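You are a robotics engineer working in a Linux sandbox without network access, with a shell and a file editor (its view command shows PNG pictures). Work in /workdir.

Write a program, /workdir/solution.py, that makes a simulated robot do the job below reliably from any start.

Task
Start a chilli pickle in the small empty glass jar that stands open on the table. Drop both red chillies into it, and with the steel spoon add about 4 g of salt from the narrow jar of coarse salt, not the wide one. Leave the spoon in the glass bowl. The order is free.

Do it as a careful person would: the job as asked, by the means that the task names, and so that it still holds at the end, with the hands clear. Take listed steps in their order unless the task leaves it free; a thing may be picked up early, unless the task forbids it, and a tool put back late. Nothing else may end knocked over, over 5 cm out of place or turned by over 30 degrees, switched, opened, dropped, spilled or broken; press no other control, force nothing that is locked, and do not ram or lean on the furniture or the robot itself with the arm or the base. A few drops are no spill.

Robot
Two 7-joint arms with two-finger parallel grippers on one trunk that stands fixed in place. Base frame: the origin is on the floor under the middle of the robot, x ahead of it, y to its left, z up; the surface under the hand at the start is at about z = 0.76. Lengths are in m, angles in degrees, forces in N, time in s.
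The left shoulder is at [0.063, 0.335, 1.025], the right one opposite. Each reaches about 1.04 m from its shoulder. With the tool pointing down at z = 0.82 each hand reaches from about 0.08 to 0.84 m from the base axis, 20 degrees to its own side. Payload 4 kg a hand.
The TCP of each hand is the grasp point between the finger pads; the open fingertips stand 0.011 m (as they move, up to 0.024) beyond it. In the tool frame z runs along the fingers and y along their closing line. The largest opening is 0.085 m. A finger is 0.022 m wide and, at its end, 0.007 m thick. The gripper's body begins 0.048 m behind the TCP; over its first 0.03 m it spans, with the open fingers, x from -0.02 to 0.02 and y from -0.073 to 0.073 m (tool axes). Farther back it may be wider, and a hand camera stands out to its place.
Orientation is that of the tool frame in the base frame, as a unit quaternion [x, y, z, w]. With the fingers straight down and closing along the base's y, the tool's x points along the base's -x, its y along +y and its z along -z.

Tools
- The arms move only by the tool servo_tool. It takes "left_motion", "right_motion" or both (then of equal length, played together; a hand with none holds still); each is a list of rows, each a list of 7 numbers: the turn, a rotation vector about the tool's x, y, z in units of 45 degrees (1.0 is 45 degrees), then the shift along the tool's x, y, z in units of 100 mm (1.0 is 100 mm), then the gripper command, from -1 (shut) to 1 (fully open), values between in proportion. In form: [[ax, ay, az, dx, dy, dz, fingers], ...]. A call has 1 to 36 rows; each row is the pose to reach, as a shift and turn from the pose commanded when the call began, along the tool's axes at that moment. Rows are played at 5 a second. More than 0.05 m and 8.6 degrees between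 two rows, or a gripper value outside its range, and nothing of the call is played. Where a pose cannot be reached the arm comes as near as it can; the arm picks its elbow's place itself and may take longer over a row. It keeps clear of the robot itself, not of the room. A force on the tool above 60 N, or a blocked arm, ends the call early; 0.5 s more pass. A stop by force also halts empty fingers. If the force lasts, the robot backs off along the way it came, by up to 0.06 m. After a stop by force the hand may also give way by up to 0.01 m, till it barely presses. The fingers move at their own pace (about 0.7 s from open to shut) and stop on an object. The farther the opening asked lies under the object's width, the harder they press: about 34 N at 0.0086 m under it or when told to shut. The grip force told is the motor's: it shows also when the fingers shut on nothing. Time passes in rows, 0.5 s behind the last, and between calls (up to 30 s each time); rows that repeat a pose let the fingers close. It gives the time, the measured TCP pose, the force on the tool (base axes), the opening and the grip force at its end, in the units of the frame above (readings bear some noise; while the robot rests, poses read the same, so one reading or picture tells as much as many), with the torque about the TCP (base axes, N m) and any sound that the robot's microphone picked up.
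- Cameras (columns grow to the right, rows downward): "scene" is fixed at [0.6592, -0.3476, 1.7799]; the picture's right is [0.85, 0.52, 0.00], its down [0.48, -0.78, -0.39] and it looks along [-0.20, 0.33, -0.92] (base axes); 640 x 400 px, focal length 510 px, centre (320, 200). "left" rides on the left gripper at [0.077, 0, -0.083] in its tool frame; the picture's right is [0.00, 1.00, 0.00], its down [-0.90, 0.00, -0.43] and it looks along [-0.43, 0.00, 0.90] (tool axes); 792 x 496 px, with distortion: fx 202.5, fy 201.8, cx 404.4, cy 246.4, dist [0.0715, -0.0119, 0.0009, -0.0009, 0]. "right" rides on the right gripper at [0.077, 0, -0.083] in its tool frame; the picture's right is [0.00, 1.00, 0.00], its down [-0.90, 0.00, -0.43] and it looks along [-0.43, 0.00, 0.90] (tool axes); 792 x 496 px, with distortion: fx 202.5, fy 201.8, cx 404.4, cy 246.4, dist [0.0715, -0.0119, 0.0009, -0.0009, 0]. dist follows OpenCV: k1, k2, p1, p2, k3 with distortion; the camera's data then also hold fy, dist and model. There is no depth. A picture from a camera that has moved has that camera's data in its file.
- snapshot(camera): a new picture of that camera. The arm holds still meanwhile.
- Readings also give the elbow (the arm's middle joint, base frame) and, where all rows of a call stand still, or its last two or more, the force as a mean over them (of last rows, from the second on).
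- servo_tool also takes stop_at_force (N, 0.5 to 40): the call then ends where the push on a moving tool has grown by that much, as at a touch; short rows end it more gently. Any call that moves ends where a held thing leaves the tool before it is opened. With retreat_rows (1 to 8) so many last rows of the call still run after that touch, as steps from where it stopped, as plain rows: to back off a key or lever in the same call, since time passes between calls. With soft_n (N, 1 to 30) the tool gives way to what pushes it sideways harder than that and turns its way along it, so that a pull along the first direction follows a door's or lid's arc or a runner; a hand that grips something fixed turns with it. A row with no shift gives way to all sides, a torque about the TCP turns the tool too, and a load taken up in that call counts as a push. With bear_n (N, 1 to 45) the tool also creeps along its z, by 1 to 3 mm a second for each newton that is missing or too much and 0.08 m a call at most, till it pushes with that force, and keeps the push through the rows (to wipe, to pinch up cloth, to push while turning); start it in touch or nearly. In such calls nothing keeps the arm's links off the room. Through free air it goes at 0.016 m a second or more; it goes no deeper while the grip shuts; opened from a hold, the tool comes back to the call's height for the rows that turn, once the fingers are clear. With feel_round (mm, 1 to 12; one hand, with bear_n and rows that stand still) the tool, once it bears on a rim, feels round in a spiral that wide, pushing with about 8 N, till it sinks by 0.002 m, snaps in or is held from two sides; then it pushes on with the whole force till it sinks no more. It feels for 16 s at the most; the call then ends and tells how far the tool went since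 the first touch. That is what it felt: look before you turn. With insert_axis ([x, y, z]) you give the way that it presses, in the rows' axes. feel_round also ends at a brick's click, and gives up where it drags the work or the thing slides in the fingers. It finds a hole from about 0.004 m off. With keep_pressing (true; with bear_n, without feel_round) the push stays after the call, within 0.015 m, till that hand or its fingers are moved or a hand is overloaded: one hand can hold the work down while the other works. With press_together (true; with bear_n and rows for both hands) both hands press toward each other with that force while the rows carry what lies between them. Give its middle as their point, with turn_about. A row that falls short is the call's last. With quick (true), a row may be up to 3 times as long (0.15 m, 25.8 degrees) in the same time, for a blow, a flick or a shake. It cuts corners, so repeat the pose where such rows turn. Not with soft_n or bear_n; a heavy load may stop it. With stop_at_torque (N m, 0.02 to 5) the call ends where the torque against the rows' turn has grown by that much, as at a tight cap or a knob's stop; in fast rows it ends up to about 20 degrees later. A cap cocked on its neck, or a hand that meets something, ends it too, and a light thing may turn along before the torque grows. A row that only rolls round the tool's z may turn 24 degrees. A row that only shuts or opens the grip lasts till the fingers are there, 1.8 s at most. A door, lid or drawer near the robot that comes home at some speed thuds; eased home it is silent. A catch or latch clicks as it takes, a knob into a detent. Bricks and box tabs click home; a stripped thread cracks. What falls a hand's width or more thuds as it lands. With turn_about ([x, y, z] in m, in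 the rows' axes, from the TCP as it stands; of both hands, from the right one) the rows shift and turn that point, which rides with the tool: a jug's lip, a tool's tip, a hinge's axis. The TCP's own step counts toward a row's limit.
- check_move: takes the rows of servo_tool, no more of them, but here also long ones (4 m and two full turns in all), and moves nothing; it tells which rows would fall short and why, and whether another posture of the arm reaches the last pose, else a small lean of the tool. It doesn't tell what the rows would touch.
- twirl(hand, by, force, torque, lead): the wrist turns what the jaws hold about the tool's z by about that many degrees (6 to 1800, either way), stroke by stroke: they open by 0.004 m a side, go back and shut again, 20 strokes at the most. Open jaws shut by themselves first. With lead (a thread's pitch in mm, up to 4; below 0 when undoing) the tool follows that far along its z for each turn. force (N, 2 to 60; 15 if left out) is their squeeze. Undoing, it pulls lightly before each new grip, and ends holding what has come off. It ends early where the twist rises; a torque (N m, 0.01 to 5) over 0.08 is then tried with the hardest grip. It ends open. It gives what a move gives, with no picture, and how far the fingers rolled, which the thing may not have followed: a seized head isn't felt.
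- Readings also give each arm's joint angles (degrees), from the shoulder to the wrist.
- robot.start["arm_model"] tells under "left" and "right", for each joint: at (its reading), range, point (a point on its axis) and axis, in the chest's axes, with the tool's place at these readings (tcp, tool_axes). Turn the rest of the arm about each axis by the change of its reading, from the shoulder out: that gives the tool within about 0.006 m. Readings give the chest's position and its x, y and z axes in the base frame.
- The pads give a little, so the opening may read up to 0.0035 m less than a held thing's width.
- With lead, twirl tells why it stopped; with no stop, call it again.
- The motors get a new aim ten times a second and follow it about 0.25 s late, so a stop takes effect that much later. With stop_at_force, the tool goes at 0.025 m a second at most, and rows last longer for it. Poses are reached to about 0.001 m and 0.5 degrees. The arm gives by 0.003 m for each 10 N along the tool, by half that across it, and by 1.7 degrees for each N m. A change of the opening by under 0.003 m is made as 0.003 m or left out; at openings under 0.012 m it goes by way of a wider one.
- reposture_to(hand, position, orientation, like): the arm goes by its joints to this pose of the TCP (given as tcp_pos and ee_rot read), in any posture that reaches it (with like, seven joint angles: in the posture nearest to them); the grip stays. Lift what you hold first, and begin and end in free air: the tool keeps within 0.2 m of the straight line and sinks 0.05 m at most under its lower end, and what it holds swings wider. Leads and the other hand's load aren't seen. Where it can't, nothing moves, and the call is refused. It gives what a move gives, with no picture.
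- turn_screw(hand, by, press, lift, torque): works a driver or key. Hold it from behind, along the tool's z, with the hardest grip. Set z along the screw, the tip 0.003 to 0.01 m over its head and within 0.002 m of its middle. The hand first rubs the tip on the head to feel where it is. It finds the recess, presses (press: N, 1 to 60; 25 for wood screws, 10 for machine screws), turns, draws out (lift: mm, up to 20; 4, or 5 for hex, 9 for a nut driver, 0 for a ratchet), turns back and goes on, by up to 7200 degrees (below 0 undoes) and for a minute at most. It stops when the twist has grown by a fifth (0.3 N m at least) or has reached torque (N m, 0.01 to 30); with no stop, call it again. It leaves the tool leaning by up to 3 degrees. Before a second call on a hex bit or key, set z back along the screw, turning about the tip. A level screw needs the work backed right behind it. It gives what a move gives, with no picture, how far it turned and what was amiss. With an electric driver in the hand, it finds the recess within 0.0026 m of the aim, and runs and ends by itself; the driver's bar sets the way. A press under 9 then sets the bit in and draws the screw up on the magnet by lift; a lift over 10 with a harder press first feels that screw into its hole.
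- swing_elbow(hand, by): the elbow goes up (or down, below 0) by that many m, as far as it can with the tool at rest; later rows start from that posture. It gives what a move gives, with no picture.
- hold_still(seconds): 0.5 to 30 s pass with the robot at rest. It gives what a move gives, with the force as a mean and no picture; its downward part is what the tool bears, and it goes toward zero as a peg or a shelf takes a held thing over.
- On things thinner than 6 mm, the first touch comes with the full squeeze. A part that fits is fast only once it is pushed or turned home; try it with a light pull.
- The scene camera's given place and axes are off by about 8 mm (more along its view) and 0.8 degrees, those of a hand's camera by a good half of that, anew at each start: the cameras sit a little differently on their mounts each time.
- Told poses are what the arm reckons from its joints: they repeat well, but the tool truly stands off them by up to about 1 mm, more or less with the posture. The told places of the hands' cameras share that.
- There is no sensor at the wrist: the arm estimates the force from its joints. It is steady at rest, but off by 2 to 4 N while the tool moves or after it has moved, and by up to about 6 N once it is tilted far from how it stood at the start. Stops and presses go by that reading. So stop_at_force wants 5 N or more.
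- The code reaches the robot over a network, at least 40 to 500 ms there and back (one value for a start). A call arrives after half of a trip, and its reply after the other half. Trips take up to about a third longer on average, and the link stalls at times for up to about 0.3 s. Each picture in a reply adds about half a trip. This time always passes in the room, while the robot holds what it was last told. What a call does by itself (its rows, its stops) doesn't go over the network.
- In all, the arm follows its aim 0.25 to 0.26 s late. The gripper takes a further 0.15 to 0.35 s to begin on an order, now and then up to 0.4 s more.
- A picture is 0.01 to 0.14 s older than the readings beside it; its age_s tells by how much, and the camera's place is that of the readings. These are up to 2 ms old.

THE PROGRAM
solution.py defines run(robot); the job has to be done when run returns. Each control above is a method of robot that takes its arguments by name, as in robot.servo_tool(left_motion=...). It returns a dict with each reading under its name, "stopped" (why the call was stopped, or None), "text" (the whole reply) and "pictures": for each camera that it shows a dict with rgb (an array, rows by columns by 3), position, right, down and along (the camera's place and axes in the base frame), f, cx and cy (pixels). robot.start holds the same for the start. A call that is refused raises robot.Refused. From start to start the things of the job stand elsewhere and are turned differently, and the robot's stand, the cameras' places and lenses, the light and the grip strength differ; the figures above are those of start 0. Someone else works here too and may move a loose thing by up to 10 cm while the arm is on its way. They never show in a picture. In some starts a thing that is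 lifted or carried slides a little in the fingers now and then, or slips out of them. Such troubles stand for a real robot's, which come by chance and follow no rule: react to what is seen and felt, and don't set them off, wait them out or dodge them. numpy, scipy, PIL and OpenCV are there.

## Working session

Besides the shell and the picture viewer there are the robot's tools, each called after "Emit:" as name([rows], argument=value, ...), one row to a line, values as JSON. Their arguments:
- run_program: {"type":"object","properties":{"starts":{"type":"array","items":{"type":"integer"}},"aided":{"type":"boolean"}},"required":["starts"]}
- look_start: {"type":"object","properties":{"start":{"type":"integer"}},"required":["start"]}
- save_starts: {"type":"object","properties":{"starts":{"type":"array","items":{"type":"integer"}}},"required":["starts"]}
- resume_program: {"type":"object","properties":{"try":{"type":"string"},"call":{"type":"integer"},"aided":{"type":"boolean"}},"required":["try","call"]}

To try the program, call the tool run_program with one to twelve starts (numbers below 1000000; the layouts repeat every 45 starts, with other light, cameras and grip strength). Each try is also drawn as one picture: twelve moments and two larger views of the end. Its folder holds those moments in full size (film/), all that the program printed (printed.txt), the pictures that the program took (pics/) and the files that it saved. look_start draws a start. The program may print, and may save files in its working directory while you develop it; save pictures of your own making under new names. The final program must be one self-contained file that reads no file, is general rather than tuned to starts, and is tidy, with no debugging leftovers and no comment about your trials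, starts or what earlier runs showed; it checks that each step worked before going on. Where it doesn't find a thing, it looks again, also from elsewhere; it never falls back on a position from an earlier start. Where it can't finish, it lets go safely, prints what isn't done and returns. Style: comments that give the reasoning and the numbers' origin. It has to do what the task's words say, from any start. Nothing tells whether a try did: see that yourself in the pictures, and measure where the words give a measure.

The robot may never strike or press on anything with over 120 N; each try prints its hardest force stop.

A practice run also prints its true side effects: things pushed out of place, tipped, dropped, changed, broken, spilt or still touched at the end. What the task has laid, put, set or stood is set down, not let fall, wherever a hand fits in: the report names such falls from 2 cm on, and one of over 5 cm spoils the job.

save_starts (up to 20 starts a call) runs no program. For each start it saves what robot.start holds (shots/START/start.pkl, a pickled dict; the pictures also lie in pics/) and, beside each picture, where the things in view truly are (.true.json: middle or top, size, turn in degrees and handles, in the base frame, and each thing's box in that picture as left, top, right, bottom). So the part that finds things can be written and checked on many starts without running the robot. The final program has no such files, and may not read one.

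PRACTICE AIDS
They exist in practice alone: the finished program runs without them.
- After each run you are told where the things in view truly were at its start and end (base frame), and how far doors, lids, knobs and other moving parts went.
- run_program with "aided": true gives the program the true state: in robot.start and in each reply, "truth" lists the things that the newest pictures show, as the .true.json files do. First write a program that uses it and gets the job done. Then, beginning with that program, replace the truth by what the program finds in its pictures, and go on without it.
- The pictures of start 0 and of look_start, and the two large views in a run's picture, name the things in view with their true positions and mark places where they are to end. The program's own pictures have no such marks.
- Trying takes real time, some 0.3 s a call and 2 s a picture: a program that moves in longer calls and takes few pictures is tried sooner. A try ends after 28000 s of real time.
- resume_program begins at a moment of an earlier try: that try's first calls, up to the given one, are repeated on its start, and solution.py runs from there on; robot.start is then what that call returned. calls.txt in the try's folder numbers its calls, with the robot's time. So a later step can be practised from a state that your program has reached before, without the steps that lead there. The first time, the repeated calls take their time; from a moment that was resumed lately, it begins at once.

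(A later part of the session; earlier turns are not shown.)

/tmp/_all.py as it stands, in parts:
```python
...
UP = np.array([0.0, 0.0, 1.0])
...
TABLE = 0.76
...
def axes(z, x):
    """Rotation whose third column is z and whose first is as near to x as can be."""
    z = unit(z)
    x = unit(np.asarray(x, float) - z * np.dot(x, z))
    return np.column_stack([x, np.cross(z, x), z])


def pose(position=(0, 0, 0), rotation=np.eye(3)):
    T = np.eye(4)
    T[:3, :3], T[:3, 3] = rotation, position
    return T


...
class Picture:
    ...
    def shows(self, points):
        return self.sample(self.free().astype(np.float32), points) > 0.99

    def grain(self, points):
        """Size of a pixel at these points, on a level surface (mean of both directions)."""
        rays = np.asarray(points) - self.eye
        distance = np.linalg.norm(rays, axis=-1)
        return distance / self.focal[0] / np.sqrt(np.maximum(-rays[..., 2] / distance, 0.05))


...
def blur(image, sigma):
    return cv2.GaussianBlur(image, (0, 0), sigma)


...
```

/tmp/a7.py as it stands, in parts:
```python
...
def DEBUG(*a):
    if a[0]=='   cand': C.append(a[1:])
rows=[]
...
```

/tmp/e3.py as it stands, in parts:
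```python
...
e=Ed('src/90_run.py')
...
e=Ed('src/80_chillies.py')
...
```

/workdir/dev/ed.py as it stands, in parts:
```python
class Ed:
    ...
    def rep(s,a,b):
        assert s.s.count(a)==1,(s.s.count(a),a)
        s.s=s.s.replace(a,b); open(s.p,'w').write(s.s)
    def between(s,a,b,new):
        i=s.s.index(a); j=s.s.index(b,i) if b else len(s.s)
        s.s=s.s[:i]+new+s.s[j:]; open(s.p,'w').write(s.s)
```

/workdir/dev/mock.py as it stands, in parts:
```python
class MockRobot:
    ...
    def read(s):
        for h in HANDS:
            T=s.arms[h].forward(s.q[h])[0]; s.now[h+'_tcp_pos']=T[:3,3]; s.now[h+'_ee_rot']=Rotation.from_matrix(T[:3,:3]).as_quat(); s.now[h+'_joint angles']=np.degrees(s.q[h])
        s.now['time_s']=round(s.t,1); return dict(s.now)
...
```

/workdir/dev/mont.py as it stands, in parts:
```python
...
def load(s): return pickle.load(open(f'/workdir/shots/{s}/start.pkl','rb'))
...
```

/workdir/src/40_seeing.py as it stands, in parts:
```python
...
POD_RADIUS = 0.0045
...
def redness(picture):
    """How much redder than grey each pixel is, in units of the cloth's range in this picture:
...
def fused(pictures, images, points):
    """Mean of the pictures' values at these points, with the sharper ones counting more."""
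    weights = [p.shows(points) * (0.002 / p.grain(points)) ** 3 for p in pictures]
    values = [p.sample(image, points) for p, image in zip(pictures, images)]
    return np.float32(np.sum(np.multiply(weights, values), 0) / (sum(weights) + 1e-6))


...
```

```bash
cd /workdir && sed -n 261,500p src/70_salt.py; cat dev/debug.py exp/none.py; cat dev/t.py dev/mt.sh
```

```text
        if self.station:
            self.move_jar(UPRIGHT)
            self.station = None
            self.go_best("left", [(0, [over(0.15)])], steady=True)
        sure = self.see_held_jar()
        self.go("left", over(0.09), step=0.025)
        if sure:
            self.go("left", over(0.025), step=0.025)
            self.see_held_jar()
            self.go("left", over(0.006), step=0.008)
        self.move("left", over(-0.002), step=0.002 if sure else 0.004, stop_at_force=8)
        DEBUG('   set down', sure, self.now['stopped'], (self.tool('left') @ self.in_hand['left'])[:3, 3] - self.home[:3, 3], self.now['left_contact_force'])
        if np.linalg.norm(self.slide) > 0.005:
            grazing = shifted(self.tool("left"), 0.0015 * UP)
            self.move("left", grazing, shifted(grazing, -self.slide), shifted(self.tool("left"), -self.slide), step=0.012)
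        place = carry(self.tool("left"), self.in_hand["left"][:3, 3])
        self.release("left", 0.085)
        self.note("salt jar", place)
        here = self.aim["left"]
        self.go("left", back(here, 0.055), shifted(back(here, 0.095), 0.065 * UP), step=0.02)
        self.still_there("salt jar", "left")

    # -- scooping

    def station_at(self, x, y, more):
        """Poses of the jar at a place for scooping: upright, tilted but drawn back, and in two steps
        pushed over the spoon. It tilts toward the right hand."""
        middle = np.array([x, y, 1.01])
        forward = azimuth_of(middle - self.arms["left"].shoulder) + more
        upright = pose(middle + 0.06 * UP, axes(UP, heading(forward)))
        tilted = swung(upright, middle, heading(forward), JAR_TILT)
        tilted = swung(tilted, middle, tilted[:3, 2], -JAR_ROLL)
        away = 0.13 * heading(forward + 90)
        return shifted(upright, away), shifted(tilted, away), back(tilted, 0.027), tilted

    def in_jar(self, jar, *keys):
        return [self.holding("right", spoon_in_jar(jar, *key)) for key in keys]

    def scoop_keys(self, jar, depth):
        """The tip slides along the low wall, 4 mm over the glass, and rises out of the heap."""
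        return self.in_jar(jar, (0.045, 0.016, 15), (0.058, 0.0295, 15), (depth, 0.0295, 15),
                           (depth - 0.002, 0.012, 0), (0.068, -0.004, -10), SHOW)

    def shed_keys(self, jar, roll):
        return self.in_jar(jar, (0.068, 0, -5), (0.068, 0, -5, -roll), (0.068, 0, -5), SHOW)

    def work_keys(self, jar):
        return self.in_jar(jar, SHOW) + self.scoop_keys(jar, 0.08) + self.shed_keys(jar, 60)

    def go_to_station(self):
        """The place where both arms move most freely, and that leaves the pickle jar clear."""
        stations = [self.station_at(*at) for at in itertools.product((0.54, 0.62, 0.70), (0.08, 0.16, 0.24), (-15, 0, 15))]
        target = self.places["empty jar"]
        costs = np.array([50.0 * max(0, 0.2 - np.linalg.norm((jars[1][:3, 3] - target)[:2])) for jars in stations])
        for hand, options in (("left", [[self.holding("left", jar) for jar in jars] for jars in stations]),
                              ("right", [self.work_keys(jars[-1]) for jars in stations])):
            paths = [route([self.aim[hand]] + keys, 0.04, 12) for keys in options]
            postures = self.arms[hand].follow(np.tile(self.joints(hand), (len(paths), 1)), paths)
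            costs += self.costs(hand, *postures, self.opening(hand), HANDS)
        DEBUG('   stations', np.sort(costs)[:6].round(1), stations[np.argmin(costs)][-1][:3, 3].round(2), round(azimuth_of(stations[np.argmin(costs)][0][:3, 0])))
        if costs.min() >= 100:
            raise GiveUp("the two hands have no place to work together")
        self.station = stations[np.argmin(costs)]
        self.go("left", *[self.holding("left", jar) for jar in self.station[:2]], swing=6)

    def bring_spoon(self):
        """The spoon waits where the jar's mouth will come. The jar stops just short of it, where the left
        camera sees the spoon's point. Returns whether the spoon still lies well in the hand."""
        keys = self.work_keys(self.station[-1])
        if not self.can("right", keys):
            self.go_best("right", [(0, [REST["right"] @ BY_THE_FACES] + keys)])
        self.go("right", keys[0])
        self.raise_elbow("right")
        self.move_jar(JUST_SHORT)
        if not self.see_held_spoon(self.picture("left")):
            return False
        self.go("right", *self.in_jar(self.station[-1], SHOW))
        self.move_jar(OVER_SPOON)
        return True

    def weigh_by_eye(self, heaped):
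        picture = self.picture("left")
        self.see_held_spoon(picture)
        grams = salt_on_spoon(picture, self.tool("right") @ self.in_hand["right"], heaped)
        DEBUG('   LOAD', heaped, round(grams, 2), self.now['time_s'])
        return grams

    def fill_spoon(self, least, most):
        """Scoops deeper while there is too little, and tips some back while there is too much. A spoon
        rolled by 42 degrees keeps about 3 g, at 54 next to nothing."""
        jar, aim = self.station[-1], (least + most) / 2 if most < 2 else 0.85 * most
        load, roll = self.weigh_by_eye(False), 0
        for remaining in range(10)[::-1]:
            if load < least and remaining > 1:
                depth = float(np.clip(self.heap + (aim - load / 2) / GRAMS_PER_DEPTH, 0.061, 0.081))
                keys = self.scoop_keys(jar, depth)
                way = route([self.aim["right"]] + keys[:2], 0.012, 6) + route(keys[1:5], 0.006, 5) + line(*keys[4:], 0.012)
                if not self.play("right", way):
                    self.feel("right", False)
                    self.go("right", *keys[3:], step=0.006, swing=5)
                before, load, roll = load, self.weigh_by_eye(True), 0
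                self.heap = depth - (load - before / 2) / GRAMS_PER_DEPTH + 0.001 * (load < before + 0.1)
                DEBUG('   scooped', round(depth, 4), 'heap', round(self.heap, 4))
            elif load > most:
                roll = max(roll + 3, np.interp(aim, (0.4, 1.5, 3.0, 4.0), (51, 47, 42, 38))) if remaining else 70
                self.go("right", *self.shed_keys(jar, roll), step=0.017, swing=7.5)
                load = self.weigh_by_eye(False)
                DEBUG('   shed', roll)
            else:
                break
        self.on_spoon = load

    # -- into the pickle jar

    def dump_options(self, rim):
        """The spoon first tips its point up, so that the salt rolls back to its middle. Then it goes down into
        the jar as it tips forward, its point 7 mm from the far wall and its handle 4 mm over the near rim: the
        grains slide off 30 to 60 mm deep. From the rim's height they would hit the floor hard enough to jolt
        the jar along. Rows: the tip's place ahead of, left of and over the mouth's middle; dip; roll."""
        found = []
        toward = azimuth_of(rim - self.arms["right"].shoulder)
        for more, steep, lifted in itertools.product(range(-15, 76, 15), (52, 44, 36), (-16, -6, 5)):
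            half, full = (0.003 - 0.0605 * np.tan(np.radians(dip)) for dip in (15 + steep / 2, steep))
            rows = ((0.06, 0.03, 0.125 - 0.003 * lifted, lifted, 0), (0.06, 0.03, 0.11, 5, 0), (0.022, 0, 0.013, 7, 0),
                    (0.024, 0, -0.005, 15, 0), (0.025, 0, -0.018, 23, 0), (0.029, 0, -0.032, 30, 0),
                    (0.030, 0, half, 15 + steep / 2, 0), (0.030, 0, full, steep, 0),
                    (0.025, 0, full + 0.015, steep, -35), (0.023, 0, full + 0.018, steep, -70), (0.018, 0, 0.03, steep, -70))
            level = axes(UP, heading(toward + more))
            keys = [spoon_at(rim + level @ place, toward + more, dip, roll) for *place, dip, roll in rows]
            found.append((abs(more - 40) / 25 + (52 - steep) / 3 + (lifted + 16) / 3, [self.holding("right", key) for key in keys]))
        return found

    def empty_spoon(self):
        index, _ = self.come_to("right", "empty jar", self.dump_options, closer=1, skip=("empty jar",),
                                steady=True, step=0.025, swing=5)
        _, _, over, *inside, out = self.dump_options(self.places["empty jar"])[index][1]
        self.go("right", *line(self.aim["right"], over, 0.02), *route([over] + inside, 0.022, 8.2), *line(inside[-1], out, 0.02), swing=8.3)
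        load, self.on_spoon = self.on_spoon, 0.0
        self.salt, self.spooned = self.salt + load, self.spooned + load
        self.count_salt()
        DEBUG('   SALT load %.2f spooned %.2f total %.2f' % (load, self.spooned, self.salt), self.now['time_s'])

    def top_views(self, rim):
        """Poses from which the right camera sees the jar's whole floor through its mouth, past the fingers."""
        toward = azimuth_of(rim - self.arms["right"].shoulder)
        mount = inverse(self.pictures[1].tool) @ self.pictures[1].place()
        found = []
        for more, (dip, roll), side, z in itertools.product(range(-30, 61, 15), ((33, 62), (42, 70)), (-1, 1), (1.0, 1.04, 1.09)):
            R = axes(heading(toward + more, dip), UP) @ turn([0, 0, 1], side * roll)
            eye = np.array([*rim[:2], z]) - 0.012 * heading(toward + more)
            found.append((abs(more - 20) / 30 + (z - 1) * 60, [pose(eye - R @ mount[:3, 3], R)]))
        return found

    def look_into_jar(self, views):
        """A picture of the pickle jar's floor and the jar's place, or () where the camera cannot be brought
        over it. From more than 22 mm off its axis the neck hides part of the floor."""
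        for _ in range(3):
            try:
                self.go_best("right", views(self.places["empty jar"]), steady=True)
            except GiveUp:
                break
            TAG('count')
            picture = self.view("right")
            place, score = find_vessel([picture], "empty jar", self.places["empty jar"], 0.04)
            DEBUG('   top view', place.round(4), round(score, 2), TRUTH('empty jar'))
            if score < 0.35:
                self.find_again("empty jar", "right")
                continue
            self.note("empty jar", place)
            if np.linalg.norm((picture.eye - place)[:2]) < 0.022:
                return picture, place
        return ()

    def count_salt(self):
        """Corrects the estimate by a count in the jar, seen just as its bare floor was. The count is twice as
        exact as the guess on the spoon, but less so where the jar has shifted to other cloth. It is never let
        stray far from that guess, so that one which misses grains cannot go on asking for more."""
        if not self.bare:
            return
        bare, stood = self.bare
        seen = self.look_into_jar(lambda rim: [(0, [shifted(bare.tool, rim - stood)])])
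        if seen:
            counted, trust = salt_in_jar(seen[0], bare, seen[1]), np.interp(np.linalg.norm(seen[1] - stood), (0.005, 0.05), (0.85, 0))
            DEBUG('   counted %.2f trust %.2f' % (counted, trust))
            self.salt = float(np.clip(self.salt + trust * (counted - self.salt), 0.7 * self.spooned, 1.5 * self.spooned))

    def add_salt(self):
        """Salt can't be taken out again, and the amount on the spoon is known less well than that in the
        jar. So the first spoonful is a little short, and smaller ones make up for what is counted."""
        self.place("empty jar"), self.place("salt jar")
        for _ in range(40):
            self.part_hands()
            missing = SALT_WANTED - self.salt
            if missing < 0.4:
                return
            if not self.held["right"]:
                self.return_salt_jar()
                self.take_spoon()
                if not self.show_spoon():
                    self.lay_spoon_down()
            elif self.on_spoon:
                self.empty_spoon()
            elif not self.held["left"]:
                self.rest("right")
                self.take_salt_jar()
            elif not self.jar_sits_well():
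                self.return_salt_jar()
            elif not self.station:
                self.go_to_station()
            elif self.bare is None:
                self.bare = self.look_into_jar(self.top_views)
            elif self.bring_spoon():
                self.fill_spoon(0.65 * missing if missing > 2.5 else max(missing - 0.35, 0.15), 0.9 * missing + 0.25)
            else:
                self.return_salt_jar()
                self.lay_spoon_down()
        raise GiveUp("only about %.1f g are in the jar" % self.salt)

    def return_salt_jar(self):
        if self.held["left"] == "salt jar":
            self.part_hands()
            self.rest("right")
            self.put_salt_jar_back()
            self.rise("left")

    def return_spoon(self):
        if self.held["right"] == "spoon":
            self.lay_spoon_down()
        if self.spoon is None:
            self.look_for_spoon()

import pickle as _pickle
_last = {}
def DEBUG(*a):
    np.set_printoptions(suppress=True, linewidth=200)
    with open('log.txt', 'a') as f: print(*a, file=f)
def TRUTH(name):
    return [t['centre'] for t in _last.get('truth') or [] if t['name'] == name]
def _picture(self, camera, reply=None, _plain=Hands.picture):
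    import sys
    reply = reply or self.robot.snapshot(camera=camera)
    p = _plain(self, camera, reply); _last['truth'] = reply.get('truth'); n = _last['n'] = _last.get('n', -1) + 1
    chain = []; f = sys._getframe(1)
    while f and len(chain) < 4: chain.append(f.f_code.co_name); f = f.f_back
    meta = dict(name=camera, told=p.told, mount=p.mount.copy(), opening=p.opening, tools={h: self.tool(h) for h in HANDS}, in_hand=dict(getattr(self, 'in_hand', {})),
                load=dict(self.load), places=dict(getattr(self, 'places', {})), truth=_last['truth'], chain=chain, tag=_last.pop('tag', ''), time=self.now['time_s'])
    _last.setdefault('metas', []).append(meta)
    with open('metas.pkl', 'wb') as f: _pickle.dump(_last['metas'], f)
    DEBUG('      pic', n, camera, self.now['time_s'], meta['tag'], chain[:3])
    return p
Hands.picture = _picture
def TAG(t): _last['tag'] = t
class _Logged:
    def __init__(s, robot, hands): s.r, s.h, s.start, s.Refused = robot, hands, robot.start, robot.Refused
    def __getattr__(s, name):
        def call(**k):
            import sys
            r = getattr(s.r, name)(**k)
            if name != 'snapshot':
                hs = [h for h in HANDS if h + '_motion' in k or k.get('hand') == h] or HANDS
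                chain = []; f = sys._getframe(1)
                while f and len(chain) < 6: chain.append(f.f_code.co_name); f = f.f_back
                with open('moves.txt', 'a') as f:
                    print(r['time_s'], name, [c for c in chain if c not in ('play', 'move', 'go')][:3], *[(h, len(k.get(h + '_motion', [])), r[h + '_tcp_pos'], np.round(r[h + '_joint angles']).astype(int).tolist(), r[h + '_gripper_width'], r[h + '_contact_force']) for h in hs],
                          r['stopped'], [l for l in r['text'].split('\n') if not l.startswith(('left_', 'right_', 'time_s', 'chest', 'truth'))], file=f)
            return r
        return call
def _init(self, robot, _plain=Hands.__init__): _plain(self, _Logged(robot, self))
Hands.__init__ = _init
import sys
exec(open('/workdir/dev/devlib.py').read()); exec(open('/workdir/dev/mock.py').read()); exec(open(sys.argv[1]).read())
import traceback
if os.environ.get('Q'): DEBUG=lambda *a:print(*a) if a[0]=='STEP' and os.environ['Q']=='2' else None
if os.environ.get('V'):
    _p=Hands.play
    def _play(self,hand,path,*a,**k):
        r=_p(self,hand,path,*a,**k); T=self.tool(hand)
        print('     play',hand,len(path),T[:3,3].round(2),round(azimuth_of(T[:3,2])),round(dip_of(T[:3,2])),np.degrees(self.joints(hand)).round().astype(int).tolist(),[f.name for f in traceback.extract_stack()][2:5]); return r
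    Hands.play=_play
for n in map(int,sys.argv[2:]):
    r=ROBOT=MockRobot(n); t=time.time(); print('== start',n)
    try: run(r)
    except GiveUp as e: print('GIVEUP',e, traceback.extract_tb(e.__traceback__)[1].lineno,[f.name for f in traceback.extract_tb(e.__traceback__)])
    print('t',r.t.__round__(),'reposes',r.reposes,'pics',r.pics,'cpu',round(time.time()-t,1))
#!/bin/bash
# trouble mock over all standard layouts
cd /workdir
(T=$1 Q=1 python3 dev/t.py exp/none.py 0 2 3 5 7 8 9 10 11 12 13 14 15 > /tmp/m1.txt 2>&1 & T=$2 Q=1 python3 dev/t.py exp/none.py 1 4 6 17 19 20 21 22 23 24 26 27 28 29 > /tmp/m2.txt 2>&1; wait); cat /tmp/m1.txt /tmp/m2.txt | grep -v "^In the jar: about 4.0 g of salt and 2" | grep -v -E "Trying again.*slipped|SLIPS" | cut -c1-200
```

```bash
cd /workdir && cat /tmp/a7.py; cat dev/mock.py; cat dev/devlib.py
```

```text
exec(open('/workdir/dev/devlib.py').read())
C=[]
def DEBUG(*a):
    if a[0]=='   cand': C.append(a[1:])
rows=[]
for r,s in [('021',s) for s in (29,0,28,18,21,4,6,47)]+[('020',s) for s in (26,27,23,24)]+[('018',14),('019',12),('018',19),('019',22)]+[('024',s) for s in (5,20,13,17,47,4)]:
    P=metapics(s,r); allT=[t for p in P for t in p.m['truth'] or []]
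    sets=[('far',P[:6],Grid.around(*WORKTOP,0.002))]
    for p in P[6:]:
        if p.tag in('pod','dropped','down') or p.m['chain'][1]=='search_chillies': sets.append(('near',[p],Grid.around(p.on_level([[400,200]],TABLE)[0],0.22,0.001)))
    for kind,Q,g in sets:
        C.clear(); find_chillies(Q,g)
        for c,x in C:
            v=[float(w) for w in x.split()[1::2]]
            if np.linalg.norm((c-Q[-1].m['places'].get('empty jar',c+1))[:2])<0.09 and kind=='near' and Q[0].tag!='down': continue
            near=min(allT,key=lambda t:np.linalg.norm((np.array(t['centre'])-c)[:2])); d=np.linalg.norm((np.array(near['centre'])-c)[:2])
            rows.append((near['name'] if d<0.035 else 'other',kind,s,Q[-1].k,*v))
pickle.dump(rows,open('/tmp/rows.pkl','wb'))
for name in sorted({r[0] for r in rows}):
    for kind in('far','near'):
        A=np.array([r[4:] for r in rows if r[:2]==(name,kind) and r[6]>1.8])
        if len(A): print(name,kind,len(A),'len',np.percentile(A[:,0],[0,50,100]).round(3),'str',np.percentile(A[:,2],[0,10,50,100]).round(2),'b',np.percentile(A[:,3],[0,5,50,95,100]).round(2))
print([r for r in rows if r[0]!='chilli' and r[6]>1.9 and r[4]>0.045 and r[5]<0.02])
print([r for r in rows if r[0]=='chilli' and r[7]<-0.05])
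class MockRobot:
    """kinematics only; pictures come from a survey run, perception is patched by mockjob()"""
    class Refused(Exception): pass
    def __init__(s,n):
        s.start=pickle.load(open(f'/workdir/shots/{n}/start.pkl','rb')); s.now=dict(s.start); s.t=0; s.n=n
        s.arms={h:Arm(s.start,h) for h in HANDS}; s.q={h:np.radians(s.start[h+'_joint angles']) for h in HANDS}
        s.cmd={h:s.arms[h].forward(s.q[h])[0] for h in HANDS}; s.log=[]; s.block={h:0 for h in HANDS}; s.reposes=0; s.pics=0; s.now['stopped']=None
    def read(s):
        for h in HANDS:
            T=s.arms[h].forward(s.q[h])[0]; s.now[h+'_tcp_pos']=T[:3,3]; s.now[h+'_ee_rot']=Rotation.from_matrix(T[:3,:3]).as_quat(); s.now[h+'_joint angles']=np.degrees(s.q[h])
        s.now['time_s']=round(s.t,1); return dict(s.now)
    def snapshot(s,camera):
        s.t+=.4; s.pics+=1; d=dict(s.start['pictures'][camera]); C=s.arms[camera].forward(s.q[camera])[0]@CAM
        d.update(position=C[:3,3],right=C[:3,0],down=C[:3,1],along=C[:3,2]); return dict(pictures={camera:d},text='')
    def hold_still(s,seconds): s.t+=seconds; return s.read()
    def servo_tool(s,**k):
        for h in HANDS:
            if h+'_motion' in k:
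                rows=k[h+'_motion']; assert 1<=len(rows)<=36
                P=[s.cmd[h]@pose(np.array(r[3:6])*.1,Rotation.from_rotvec(np.array(r[:3])*np.pi/4).as_matrix()) for r in rows]
                for A,B in zip([s.cmd[h]]+P,P):
                    d,a=gap(A,B); assert d<=0.05 and a<=8.6,(d,a)
                qs,e=s.arms[h].follow(s.q[h][None],[route([s.cmd[h]]+P,0.02,4)]); s.q[h]=qs[0,-1]; s.cmd[h]=P[-1]
                if e.max()>0.003: print('   MOCK short',h,e.max(),np.degrees(s.q[h]).round()); s.cmd[h]=s.arms[h].forward(s.q[h])[0]
                s.now[h+'_gripper_width']=max(s.block[h],(rows[-1][6]+1)*0.0425); s.t+=len(rows)*.2+.9
        return s.read()
    def reposture_to(s,hand,position,orientation,like):
        if os.environ.get('R'): print('   refuse',[f.name for f in traceback.extract_stack()][-7:-2]); raise s.Refused('no')
        T=pose(position,Rotation.from_quat(orientation).as_matrix()); q=s.arms[hand].approach(np.radians(like)[None],T[None],10)[0][0]
        s.t+=1+np.degrees(abs(q-s.q[hand]).max())/20; s.q[hand]=q; s.cmd[hand]=T; s.reposes+=1; return s.read()
def _swing(s,hand,by):
    u=s.arms[hand].upright([s.cmd[hand]]); s.q[hand]=u[0 if s.q[hand][5]>0 else 1]; s.t+=3; return s.read()
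MockRobot.swing_elbow=_swing
def _survey(self):
    n=self.robot.n; ROBOT.job=self
    self.look_from(VIEWS)
    real=glob.glob(f'/workdir/dev/cache_*_{n}.pkl')
    self.room.heights[:]=TABLE; P=self.room.grid.points(0)[...,:2]; T=truth(n)
    for t in T:
        if t['name'] not in RIMS and t['name'] not in('spoon','chilli') and t['foot_top_z'][1]>0.775 and max(t['size'][:2])<0.3:
            m=np.linalg.norm(P-t['centre'][:2],axis=-1)<min(t['size'][:2])/2+0.01; self.room.heights[m]=np.maximum(self.room.heights[m],min(0.885,t['foot_top_z'][1]+0.015))
    b=tfind(n,'glass bowl')[0]; R=turn(UP,b['yaw']+90); bc=np.array(b['centre'])
    for off,r,top in(((.192,.287),.068,.885),((-.148,.007),.045,.82),((-.098,.247),.08,.80),((.07,.27),.04,.83)):
        self.room.heights[np.linalg.norm(P-(bc+R@[*off,0])[:2],axis=-1)<r]=top
    if real: self.room.survey(survey(n,sorted(real)[-1].split('_')[-2]))
    for name in RIMS: self.note(name,np.array([*tfind(n,name)[0]['centre'][:2],RIMS[name][1]]))
    self.robot.spoon=leaning(self.places['glass bowl'],np.array([[b['yaw']+90+6.7,6.5,.0585,0]]))[0]
    self.room.cloth=self.room.heights==TABLE
    self.robot.pods=[pose([*t['centre'][:2],TABLE+POD_RADIUS],axes(UP,heading(t['yaw']+90))) for t in tfind(n,'chilli')[:2]]
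    self.robot.salt=0
def _grasp(self,hand,name,widths,in_hand,balls):
    self.robot.block[hand]=sum(widths)/2; _g(self,hand,name,widths,in_hand,balls)
    if name=='chilli':
        P=self.robot.pods; P.pop(int(np.argmin([gap(p,self.tool(hand))[0] for p in P])))
def _release(self,hand,opening):
    T=self.tool(hand)@self.in_hand[hand]
    if self.held[hand]=='spoon': self.robot.spoon=T
    if self.held[hand]=='chilli' and T[2,3]<0.8: self.robot.pods.append(T)
    self.robot.block[hand]=0; _r(self,hand,opening)
_g,_r=Job.grasp,Job.release
Job.survey=_survey; Job.grasp=_grasp; Job.release=_release
Job.still_there=lambda s,n,h,b=0:s.view(h)
TAG=lambda t:None; TRUTH=lambda n:[]
fit_held_spoon=lambda *a,**k:(None,0)
find_leaning_spoon=lambda p,b:(ROBOT.spoon,1)
find_chillies=lambda p,g:[x.copy() for x in ROBOT.pods if np.all((g.cell(x[:3,3])>0)&(g.cell(x[:3,3])<g.shape))]
find_vessel=lambda p,n,near,*a:(np.array([*near[:2],RIMS[n][1]]),1)
fit_held_jar=lambda p,g:(g,1)
def salt_on_spoon(p,s,heaped): return (3.3 if ROBOT.job.salt==0 else 0.7) if heaped else 0
def salt_in_jar(p,b,r): ROBOT.salt+=3.3 if ROBOT.salt==0 else 0.7; return ROBOT.salt
def red_in_jar(p,r): ROBOT.red=getattr(ROBOT,'red',0)+0.0003; return ROBOT.red
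if os.environ.get('T'):
    RNG=np.random.default_rng(int(os.environ['T']))
    def _there(s,name,hand,b=0):
        R=s.robot; R.true=getattr(R,'true',None) or dict(s.places); p=s.view(hand)
        if name in s.room.glass and RNG.random()<0.08:
            for _ in range(30):
                new=R.true[name]+RNG.uniform(0.03,0.1)*heading(RNG.uniform(0,360)); r=RIMS[name][2]+0.012
                if s.room.height(circle(new,r,n=16)).max()<=TABLE and all(np.linalg.norm((new-o)[:2])>r+RIMS[k][2] for k,o in R.true.items() if k!=name and k in s.room.glass):
                    print('  MOVED',name,(new-R.true[name]).round(3),[f.name for f in traceback.extract_stack()][-5:-1])
                    if name=='glass bowl' and s.held['right']!='spoon': R.spoon=shifted(R.spoon,new-R.true[name])
                    R.true[name]=new; return None
        return p if np.linalg.norm((s.places[name]-R.true[name])[:2])<0.012 else None
    Job.still_there=_there
    vessel_scores=lambda p,n,g,*a:np.exp(-np.sum((g.points(0)-ROBOT.true[n])[...,:2]**2,-1)/0.003**2)
    _servo=MockRobot.servo_tool
    def _slip(s,**k):
        r=_servo(s,**k)
        for h in HANDS:
            if h+'_motion' in k and s.block[h] and len(k[h+'_motion'])>2 and s.cmd[h][2,3]<0.96 and getattr(s,'fresh',0)>0:
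                s.fresh-=1
                if RNG.random()<0.25:
                    print('  SLIPS',h,JOB.held[h]); s.block[h]=0; r[h+'_gripper_width']=s.now[h+'_gripper_width']=0.0
                    if JOB.held[h]=='chilli': s.pods.append(s.lastpod)
        return r
    MockRobot.servo_tool=_slip
    def _grasp2(self,hand,name,widths,in_hand,balls):
        global JOB; JOB=self; _grasp(self,hand,name,widths,in_hand,balls); self.robot.fresh=1; self.robot.lastpod=self.tool(hand)@in_hand
    Job.grasp=_grasp2
    def _release2(self,hand,opening):
        if self.robot.block[hand]==0: _r(self,hand,opening)
        else:
            if self.held[hand]=='salt jar' and hasattr(self.robot,'true'): self.robot.true['salt jar']=(self.tool(hand)@self.in_hand[hand])[:3,3]
            _release(self,hand,opening)
    Job.release=_release2
    def fit_held_spoon(p,t,g):
        if RNG.random()<0.2: g=swung(shifted(g,[0,0,0.006]),np.array([0,0,.01]),[0,1,0],RNG.normal()*5)
        return g,1
    fit_held_jar=lambda p,g:(g,1 if RNG.random()>0.1 else 0.1)

_K=np.array([(666,163),(723,247),(619,258),(603,310),(624,297),(828,410),(710,428),(595,425),(633,460),(597,474),(495,472),(499,508),(503,533),(640,578),(430,195),(410,270),(458,266)],float)
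_K=np.column_stack([(_K[:,1]-400)/2000+0.3-.148,(_K[:,0]-600)/2000-0.2+.007,0*_K[:,0]])
def _G():
    if not hasattr(ROBOT,'G'):
        b=tfind(ROBOT.n,'glass bowl')[0]; R=turn(UP,b['yaw']+90); ROBOT.G=(_K@R.T+[*b['centre'][:2],0])[:,:2]
        ROBOT.board=(np.array([[x,y,0] for x in np.arange(.12,.35,.005) for y in np.arange(-.4,-.255,.005)])@R.T+[*b['centre'][:2],0])[:,:2]; ROBOT.rng=np.random.default_rng(ROBOT.n)
    return ROBOT.G
def litter_round_jar(p,rim): return _G().copy(),ROBOT.board
def skipped_grains(a,b,rim):
    m=np.linalg.norm(a.G-b.G,axis=1)>0.001; return a.G[m],b.G[m&(np.linalg.norm(b.G-rim[:2],axis=1)<0.056)]
_pic=Job.picture
def _pic2(s,*a):
    p=_pic(s,*a); p.G=_G().copy(); return p
Job.picture=_pic2
_mv=Job.move
def _move(s,hand,*P,**k):
    r=_mv(s,hand,*P,**k)
    if k.get('stop_at_force')==8 and len(P) in(1,2) and abs(s.opening(hand)-0.07)<0.02 and s.tool(hand)[2,3]>0.87 and s.tool(hand)[2,3]<0.9 and abs(s.grip[hand])==1:
        G=_G()
        for g in G:
            if np.linalg.norm(g-s.tool(hand)[:2,3])<0.039: g+=ROBOT.rng.uniform(0.007,0.033)*heading(ROBOT.rng.uniform(0,360))[:2]
    return r
Job.move=_move
import glob,json,os,sys,time,pickle
def loadsrc(upto='99'):
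    src=''.join(open(f).read() for f in sorted(glob.glob('/workdir/src/*.py')) if os.path.basename(f)[:2]<=upto)
    open('/tmp/_all.py','w').write(src)
    return compile(src,'/tmp/_all.py','exec')
exec(loadsrc()); np.set_printoptions(suppress=True,linewidth=200); DEBUG=print
def new_mounts(): return {n:np.zeros(6) for n in('left','right','scene')}
def loadpic(f,mounts,opening=0.085):
    d=json.load(open(f[:-4]+'.json')); d['rgb']=cv2.imread(f)[:,:,::-1].copy(); n=f[:-4].split('_')[-1]
    p=Picture(d,mounts[n],n,None,opening); p.tool=p.told@inverse(CAM); p.file=f; return p
def draw(im,p,pts,col=(0,255,0),sc=1,off=(0,0)):
    for u,v in (p.project(pts)-off+0.5)*sc-0.5:
        if abs(u)<1e4 and abs(v)<1e4: cv2.circle(im,(int(round(u)),int(round(v))),1,col,-1)
def zoom(p,box,sc): 
    x0,y0,x1,y1=box; return cv2.resize(p.rgb[y0:y1,x0:x1],None,fx=sc,fy=sc,interpolation=cv2.INTER_CUBIC)
def tile(ims,cols):
    ims=[np.dstack([i]*3) if i.ndim==2 else i for i in ims]
    H=max(i.shape[0] for i in ims); W=max(i.shape[1] for i in ims)
    ims=[cv2.copyMakeBorder(np.ascontiguousarray(i),0,H-i.shape[0],0,W-i.shape[1],0) for i in ims]
    while len(ims)%cols: ims.append(np.zeros_like(ims[0]))
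    return np.vstack([np.hstack(ims[i:i+cols]) for i in range(0,len(ims),cols)])
def save(im,f='/workdir/view/a.png'): cv2.imwrite(f,np.clip(im,0,255).astype(np.uint8)[:,:,::-1])
def truth(s):
    th={}
    for c in ['scene','left','right']:
        for t in json.load(open(f'/workdir/shots/{s}/pics/000_{c}.true.json'))['things']:
            th.setdefault((t['name'],tuple(t['centre'])),t)
    return list(th.values())
def tfind(s,name): return [t for t in truth(s) if t['name']==name]
def survey(s,run='009'):
    f=f'/workdir/dev/cache_{run}_{s}.pkl'; m=new_mounts()
    pics=[loadpic(x,m) for x in sorted(glob.glob(f'/workdir/runs/{run}_start{s}/pics/*.png')) if 'scene' not in x][:6]
    if os.path.exists(f):
        for k,v in pickle.load(open(f,'rb')).items(): m[k][:]=v
    else:
        t=time.time(); n=calibrate(pics,m); print('cal',s,n,round(time.time()-t,1)); pickle.dump(m,open(f,'wb'))
    return pics
CAM=pose((0.077,0,-0.083),Rotation.from_matrix(np.column_stack([[0,1,0],[-.9026,0,-.4305],[-.4305,0,.9026]])).as_matrix())
def runpics(s,run):
    P=survey(s,run); m={p.name:p.mount for p in P}; out={}
    for f in sorted(glob.glob(f'/workdir/runs/{run}_start{s}/pics/*.png')):
        if 'scene' in f: continue
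        p=loadpic(f,m); p.tool=p.told@inverse(CAM); out[os.path.basename(f)[:3] if '000' not in os.path.basename(f) else p.name]=p
    return out
def metapics(s,run):
    """pictures of a run that saved metas.pkl, in the order taken"""
    d=f'/workdir/runs/{run}_start{s}'; M=pickle.load(open(d+'/metas.pkl','rb'))
    files=[f for f in sorted(glob.glob(d+'/pics/*.png')) if 'scene' not in f]; out=[]
    for k,m in enumerate(M):
        cand=[f for f in files if f.endswith(m['name']+'.png')]
        f=min(cand,key=lambda f:np.linalg.norm(np.array(json.load(open(f[:-4]+'.json'))['position'])-m['told'][:3,3])>1e-6); files.remove(f)
        p=loadpic(f,{m['name']:(m['mount'] if k>5 else [x for x in M if x['name']==m['name']][-1]['mount']).copy()},m['opening']); p.tool=m['tools'][m['name']]; p.m=m; p.tag=m['tag']; p.k=k; p.s=s; out.append(p)
    return out
```

```bash
cd /workdir && python3 - <<'E'
exec(open('/workdir/dev/ed.py').read()); e=Ed('src/40_seeing.py')
e.between('def find_chillies(pictures, grid):','def red_in_jar',
'''def find_chillies(pictures, grid):
    """Red pods, plainest first: about 70 by 9 mm, two to three times as red as the cloth and as bright, which
    the dark spikes of pepper are not. Each comes as a pose on its middle, x along it; from afar they blur to 17 mm."""
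    points = grid.points(TABLE + POD_RADIUS + 0.0015)
    red = blur(fused(pictures, [redness(p) for p in pictures], points), 0.001 / grid.step)
    light = fused(pictures, [np.log(p.rgb[..., 0].astype(np.float32) + 8) for p in pictures], points)
    cloth = np.float32((red > 0.3) & (red < 1.3))
    light -= blur(light * cloth, 0.025 / grid.step) / (blur(cloth, 0.025 / grid.step) + 1e-6)
    parts = ndimage.label(cv2.morphologyEx(np.uint8(red > 1.55), cv2.MORPH_CLOSE, np.ones((3, 3))))[0]
    cut_off = np.concatenate([parts[0], parts[-1], parts[:, 0], parts[:, -1]])
    pods = []
    for k in np.setdiff1d(np.flatnonzero(np.bincount(parts.ravel()) * grid.step ** 2 > 0.00015), [0, *cut_off]):
        body, strength = points[parts == k], np.percentile(red[parts == k], 80)
        centre = body.mean(0)
        axis = np.linalg.svd(body - centre, full_matrices=False)[2][0]
        side = np.cross(UP, axis)
        s, t = (body - centre) @ axis, (body - centre) @ side
        bend = np.polyfit(s, t, 2)
        length, width = np.ptp(s), 3.5 * np.std(t - np.polyval(bend, s))
        score = strength + 2 * np.median(light[parts == k])
        pixel = min(p.grain(centre) + (not p.shows(centre)) for p in pictures)
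        if 0.035 < length < 0.1 and width < 0.025: DEBUG('   cand', centre.round(3), 'len %.3f w %.4f str %.2f score %.2f px %.4f' % (length, width, strength, score, pixel))
        if 0.048 < length < 0.09 and width < 0.02 and strength < 3.7 and score > np.interp(pixel, (0.001, 0.002), (2.35, 1.85)):
            middle = centre + bend[2] * side - 0.0015 * UP
            pods.append((score, pose(middle, axes(UP, axis + bend[1] * side))))
    return [pod for _, pod in sorted(pods, key=lambda found: -found[0])]


''')
E
cat dev/ed.py; grep -n "def red_in_jar" src/40_seeing.py
sed -i 's/^for name in sorted.*/import sys; sys.exit()/' /tmp/a7.py && time python3 /tmp/a7.py && python3 - <<'E'
import pickle,numpy as np
R=pickle.load(open('/tmp/rows.pkl','rb'))
for r in sorted(R,key=lambda r:r[8]):
    if 0.048<r[4]<0.09 and r[5]<0.02 and r[7]>1.3:
        ok=r[6]<3.7 and r[7]>np.interp(r[8],(0.001,0.002),(2.35,1.85)); m=r[7]-np.interp(r[8],(0.001,0.002),(2.35,1.85))
        if (r[0]=='chilli' and m<0.35) or r[0]!='chilli': print(r,ok,round(m,2))
print(sum(r[0]=='chilli' for r in R))
E
```

```text
class Ed:
    def __init__(s,p): s.p='/workdir/'+p; s.s=open(s.p).read()
    def rep(s,a,b):
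        assert s.s.count(a)==1,(s.s.count(a),a)
        s.s=s.s.replace(a,b); open(s.p,'w').write(s.s)
    def between(s,a,b,new):
        i=s.s.index(a); j=s.s.index(b,i) if b else len(s.s)
        s.s=s.s[:i]+new+s.s[j:]; open(s.p,'w').write(s.s)
112:def red_in_jar(picture, rim):  File "/tmp/a7.py", line 20
    for kind in('far','near'):
IndentationError: unexpected indent

real	0m0.058s
user	0m0.037s
sys	0m0.008s
```

```bash
cd /workdir && sed -i '/^import sys; sys.exit()/,$d' /tmp/a7.py && time python3 /tmp/a7.py && cat > /tmp/a8.py <<'E'
import pickle,numpy as np
R=pickle.load(open('/tmp/rows.pkl','rb'))
for r in sorted(R,key=lambda r:r[8]):
    if 0.048<r[4]<0.09 and r[5]<0.02 and r[7]>1.3:
        ok=r[6]<3.7 and r[7]>np.interp(r[8],(0.001,0.002),(2.35,1.85)); m=r[7]-np.interp(r[8],(0.001,0.002),(2.35,1.85))
        if (r[0]=='chilli' and m<0.5) or r[0]!='chilli': print(r,ok,round(m,2))
print(sum(r[0]=='chilli' for r in R))
E
python3 /tmp/a8.py
```

```text
('chilli', 'near', 47, 28, 0.073, 0.0093, 2.35, 2.7, 0.0011) True 0.4
('chilli', 'near', 24, 37, 0.089, 0.0159, 2.69, 2.58, 0.0011) True 0.28
('red pepper spike', 'near', 47, 14, 0.052, 0.0096, 2.01, 1.8, 0.0014) False -0.35
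('red pepper spike', 'near', 20, 8, 0.079, 0.0105, 1.91, 1.73, 0.0015) False -0.37
('red pepper spike', 'near', 20, 49, 0.05, 0.0098, 1.93, 1.65, 0.0015) False -0.45
('red pepper spike', 'near', 20, 58, 0.079, 0.0096, 1.97, 1.68, 0.0015) False -0.42
('red pepper spike', 'near', 4, 71, 0.079, 0.01, 2.05, 1.77, 0.0015) False -0.33
('red pepper spike', 'near', 5, 8, 0.065, 0.0089, 2.03, 2.12, 0.0016) True 0.07
('red pepper spike', 'near', 4, 46, 0.073, 0.0113, 2.07, 1.85, 0.0016) False -0.2
('red pepper spike', 'near', 4, 72, 0.078, 0.0103, 2.04, 1.81, 0.0016) False -0.24
('red pepper spike', 'near', 4, 93, 0.049, 0.01, 2.1, 1.75, 0.0016) False -0.3
('red pepper spike', 'near', 4, 36, 0.078, 0.0113, 2.1, 1.89, 0.0017) False -0.11
('red pepper spike', 'near', 4, 47, 0.077, 0.0098, 1.99, 1.78, 0.0017) False -0.22
('red pepper spike', 'near', 4, 94, 0.049, 0.0105, 2.04, 1.71, 0.0017) False -0.29
('red pepper spike', 'near', 4, 8, 0.051, 0.0109, 2.07, 1.75, 0.0018) False -0.2
('red pepper spike', 'near', 4, 70, 0.077, 0.0114, 2.0, 1.75, 0.0018) False -0.2
('red pepper spike', 'far', 14, 5, 0.058, 0.0087, 1.97, 1.53, 0.0019) False -0.37
('red pepper spike', 'near', 4, 9, 0.077, 0.0107, 2.03, 1.72, 0.0019) False -0.18
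('red pepper spike', 'near', 4, 22, 0.077, 0.0111, 2.07, 1.83, 0.0019) False -0.07
('red pepper spike', 'near', 4, 34, 0.077, 0.0113, 2.01, 1.9, 0.002) True 0.05
('red pepper spike', 'near', 4, 92, 0.076, 0.0108, 2.03, 1.97, 0.002) True 0.12
('chilli', 'far', 20, 5, 0.064, 0.0147, 2.31, 2.23, 0.0024) True 0.38
('chilli', 'far', 20, 5, 0.066, 0.0121, 2.26, 2.21, 0.0024) True 0.36
('chilli', 'far', 47, 5, 0.064, 0.0111, 2.03, 2.09, 0.0024) True 0.24
('chilli', 'far', 47, 5, 0.068, 0.0111, 2.18, 2.34, 0.0025) True 0.49
('chilli', 'far', 17, 5, 0.068, 0.0111, 2.05, 2.12, 0.0025) True 0.27
('red pepper spike', 'far', 6, 5, 0.057, 0.0072, 1.84, 1.33, 0.0026) False -0.52
('chilli', 'far', 47, 5, 0.067, 0.0121, 2.08, 2.33, 0.0026) True 0.48
('chilli', 'far', 47, 5, 0.057, 0.0106, 1.81, 2.02, 0.0026) True 0.17
88
real	0m55.340s
user	0m52.698s
sys	0m2.719s
```

```bash
cd /workdir && python3 - <<'E'
import pickle,numpy as np
R=pickle.load(open('/tmp/rows.pkl','rb'))
for kind in('far','near'):
    print(kind,[(r[8]*1000,r[7]) for r in sorted(R,key=lambda r:r[8]) if r[0]=='chilli' and r[1]==kind and 0.048<r[4]<0.09])
print([r for r in R if r[0]=='chilli' and not(0.048<r[4]<0.09 and r[5]<0.02)])
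E
```

```text
far [(1.8, 3.03), (1.9, 2.53), (1.9, 2.59), (2.0, 2.85), (2.0, 2.44), (2.1, 2.66), (2.1, 2.43), (2.1, 2.71), (2.1, 2.69), (2.1, 2.7), (2.2, 2.59), (2.2, 2.83), (2.2, 2.65), (2.2, 2.9), (2.2, 2.58), (2.3, 2.59), (2.3, 2.97), (2.3, 2.62), (2.3, 2.91), (2.3, 2.89), (2.3, 2.96), (2.4, 2.65), (2.4, 2.63), (2.4, 2.74), (2.4, 2.64), (2.4, 2.23), (2.4, 2.21), (2.4, 2.09), (2.5, 2.96), (2.5, 3.04), (2.5, 2.93), (2.5, 2.34), (2.5, 3.0), (2.5, 2.59), (2.5, 2.76), (2.5, 2.12), (2.5, 2.88), (2.6, 2.33), (2.6, 2.52), (2.6, 2.02), (2.7, 2.76), (2.8, 2.91), (2.9, 2.87)]
near [(1.1, 2.84), (1.1, 3.08), (1.1, 2.92), (1.1, 3.37), (1.1, 3.27), (1.1, 3.16), (1.1, 3.38), (1.1, 3.33), (1.1, 3.56), (1.1, 2.7), (1.1, 2.86), (1.1, 3.09), (1.1, 3.18), (1.1, 3.12), (1.1, 2.58), (1.1, 3.34), (1.1, 3.11), (1.1, 2.82), (1.1, 2.96), (1.2, 2.99), (1.2, 3.04), (1.2, 3.0), (1.2, 3.01), (1.2, 2.98), (1.2, 3.24), (1.2, 3.7), (1.2, 3.31), (1.2, 3.09), (1.2, 2.92), (1.2, 2.86), (1.2, 3.11), (1.2, 3.06), (1.2, 3.3), (1.2, 3.37), (1.2, 3.09), (1.2, 3.07), (1.2, 3.12), (1.2, 3.19), (1.4, 3.13), (1.5, 3.51), (1.6, 2.86), (1.7, 3.33), (1.8, 3.65), (2.0, 2.99)]
[('chilli', 'far', 17, 5, 0.042, 0.0117, 2.2, 2.43, 0.0024)]
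```

```bash
cd /workdir && python3 - <<'E'
exec(open('/workdir/dev/ed.py').read()); e=Ed('src/40_seeing.py')
e.rep('''        pixel = min(p.grain(centre) + (not p.shows(centre)) for p in pictures)
''','')
e.rep(''' score %.2f px %.4f' % (length, width, strength, score, pixel))''',''' score %.2f' % (length, width, strength, score))''')
e.rep('''score > np.interp(pixel, (0.001, 0.002), (2.35, 1.85)):''','''score > (2.3 if len(pictures) == 1 else 1.85):''')
e.rep('''    """Red pods, plainest first: about 70 by 9 mm, two to three times as red as the cloth and as bright, which
    the dark spikes of pepper are not. Each comes as a pose on its middle, x along it; from afar they blur to 17 mm."""''',
'''    """Red pods, plainest first, each as a pose on its middle with x along it. They are about 70 by 9 mm,
    two to three times as red as the cloth and as bright, which the dark spikes of pepper are not. In one
    close picture they score 2.6 or more, the spikes 2.1; in the mean of several far ones 2.0 and 1.5."""''')
E
(Q=1 python3 dev/t.py exp/none.py 0 2 3 5 7 8 9 10 11 12 13 14 15 18 > /tmp/m1.txt 2>&1 & Q=1 python3 dev/t.py exp/none.py 1 4 6 17 19 20 21 22 23 24 26 27 28 29 > /tmp/m2.txt 2>&1; wait); cat /tmp/m1.txt /tmp/m2.txt | cut -c1-200
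```

```text
== start 0
In the jar: about 4.0 g of salt and 2 red chillies.
t 306 reposes 1 pics 57 cpu 10.7
== start 2
In the jar: about 4.0 g of salt and 2 red chillies.
t 337 reposes 0 pics 71 cpu 11.7
== start 3
In the jar: about 4.0 g of salt and 2 red chillies.
t 288 reposes 0 pics 57 cpu 11.8
== start 5
In the jar: about 4.0 g of salt and 2 red chillies.
t 300 reposes 0 pics 59 cpu 12.5
== start 7
In the jar: about 4.0 g of salt and 2 red chillies.
t 330 reposes 0 pics 65 cpu 12.6
== start 8
In the jar: about 4.0 g of salt and 2 red chillies.
t 313 reposes 1 pics 57 cpu 12.5
== start 9
In the jar: about 4.0 g of salt and 2 red chillies.
t 297 reposes 0 pics 57 cpu 11.8
== start 10
In the jar: about 4.0 g of salt and 2 red chillies.
t 292 reposes 0 pics 57 cpu 11.1
== start 11
In the jar: about 4.0 g of salt and 2 red chillies.
t 299 reposes 0 pics 57 cpu 11.0
== start 12
In the jar: about 4.0 g of salt and 2 red chillies.
t 330 reposes 2 pics 59 cpu 10.7
== start 13
In the jar: about 4.0 g of salt and 2 red chillies.
t 310 reposes 0 pics 57 cpu 11.9
== start 14
In the jar: about 4.0 g of salt and 2 red chillies.
t 309 reposes 0 pics 57 cpu 10.9
== start 15
In the jar: about 4.0 g of salt and 2 red chillies.
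t 307 reposes 0 pics 59 cpu 11.7
== start 18
In the jar: about 4.0 g of salt and 2 red chillies.
t 351 reposes 0 pics 60 cpu 12.1
== start 1
In the jar: about 4.0 g of salt and 2 red chillies.
t 308 reposes 0 pics 65 cpu 11.8
== start 4
In the jar: about 4.0 g of salt and 2 red chillies.
t 313 reposes 1 pics 59 cpu 12.3
== start 6
In the jar: about 4.0 g of salt and 2 red chillies.
t 310 reposes 0 pics 59 cpu 12.3
== start 17
In the jar: about 4.0 g of salt and 2 red chillies.
t 318 reposes 1 pics 59 cpu 11.3
== start 19
In the jar: about 4.0 g of salt and 2 red chillies.
t 293 reposes 0 pics 57 cpu 11.2
== start 20
In the jar: about 4.0 g of salt and 2 red chillies.
t 314 reposes 0 pics 63 cpu 11.6
== start 21
In the jar: about 4.0 g of salt and 2 red chillies.
t 270 reposes 0 pics 52 cpu 10.2
== start 22
In the jar: about 4.0 g of salt and 2 red chillies.
t 294 reposes 0 pics 57 cpu 10.6
== start 23
In the jar: about 4.0 g of salt and 2 red chillies.
t 305 reposes 0 pics 59 cpu 11.5
== start 24
In the jar: about 4.0 g of salt and 2 red chillies.
t 270 reposes 0 pics 52 cpu 10.5
== start 26
In the jar: about 4.0 g of salt and 2 red chillies.
t 300 reposes 0 pics 57 cpu 10.8
== start 27
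In the jar: about 4.0 g of salt and 2 red chillies.
t 286 reposes 0 pics 57 cpu 10.9
== start 28
In the jar: about 4.0 g of salt and 2 red chillies.
t 294 reposes 0 pics 57 cpu 11.2
== start 29
In the jar: about 4.0 g of salt and 2 red chillies.
t 303 reposes 0 pics 59 cpu 11.4
```

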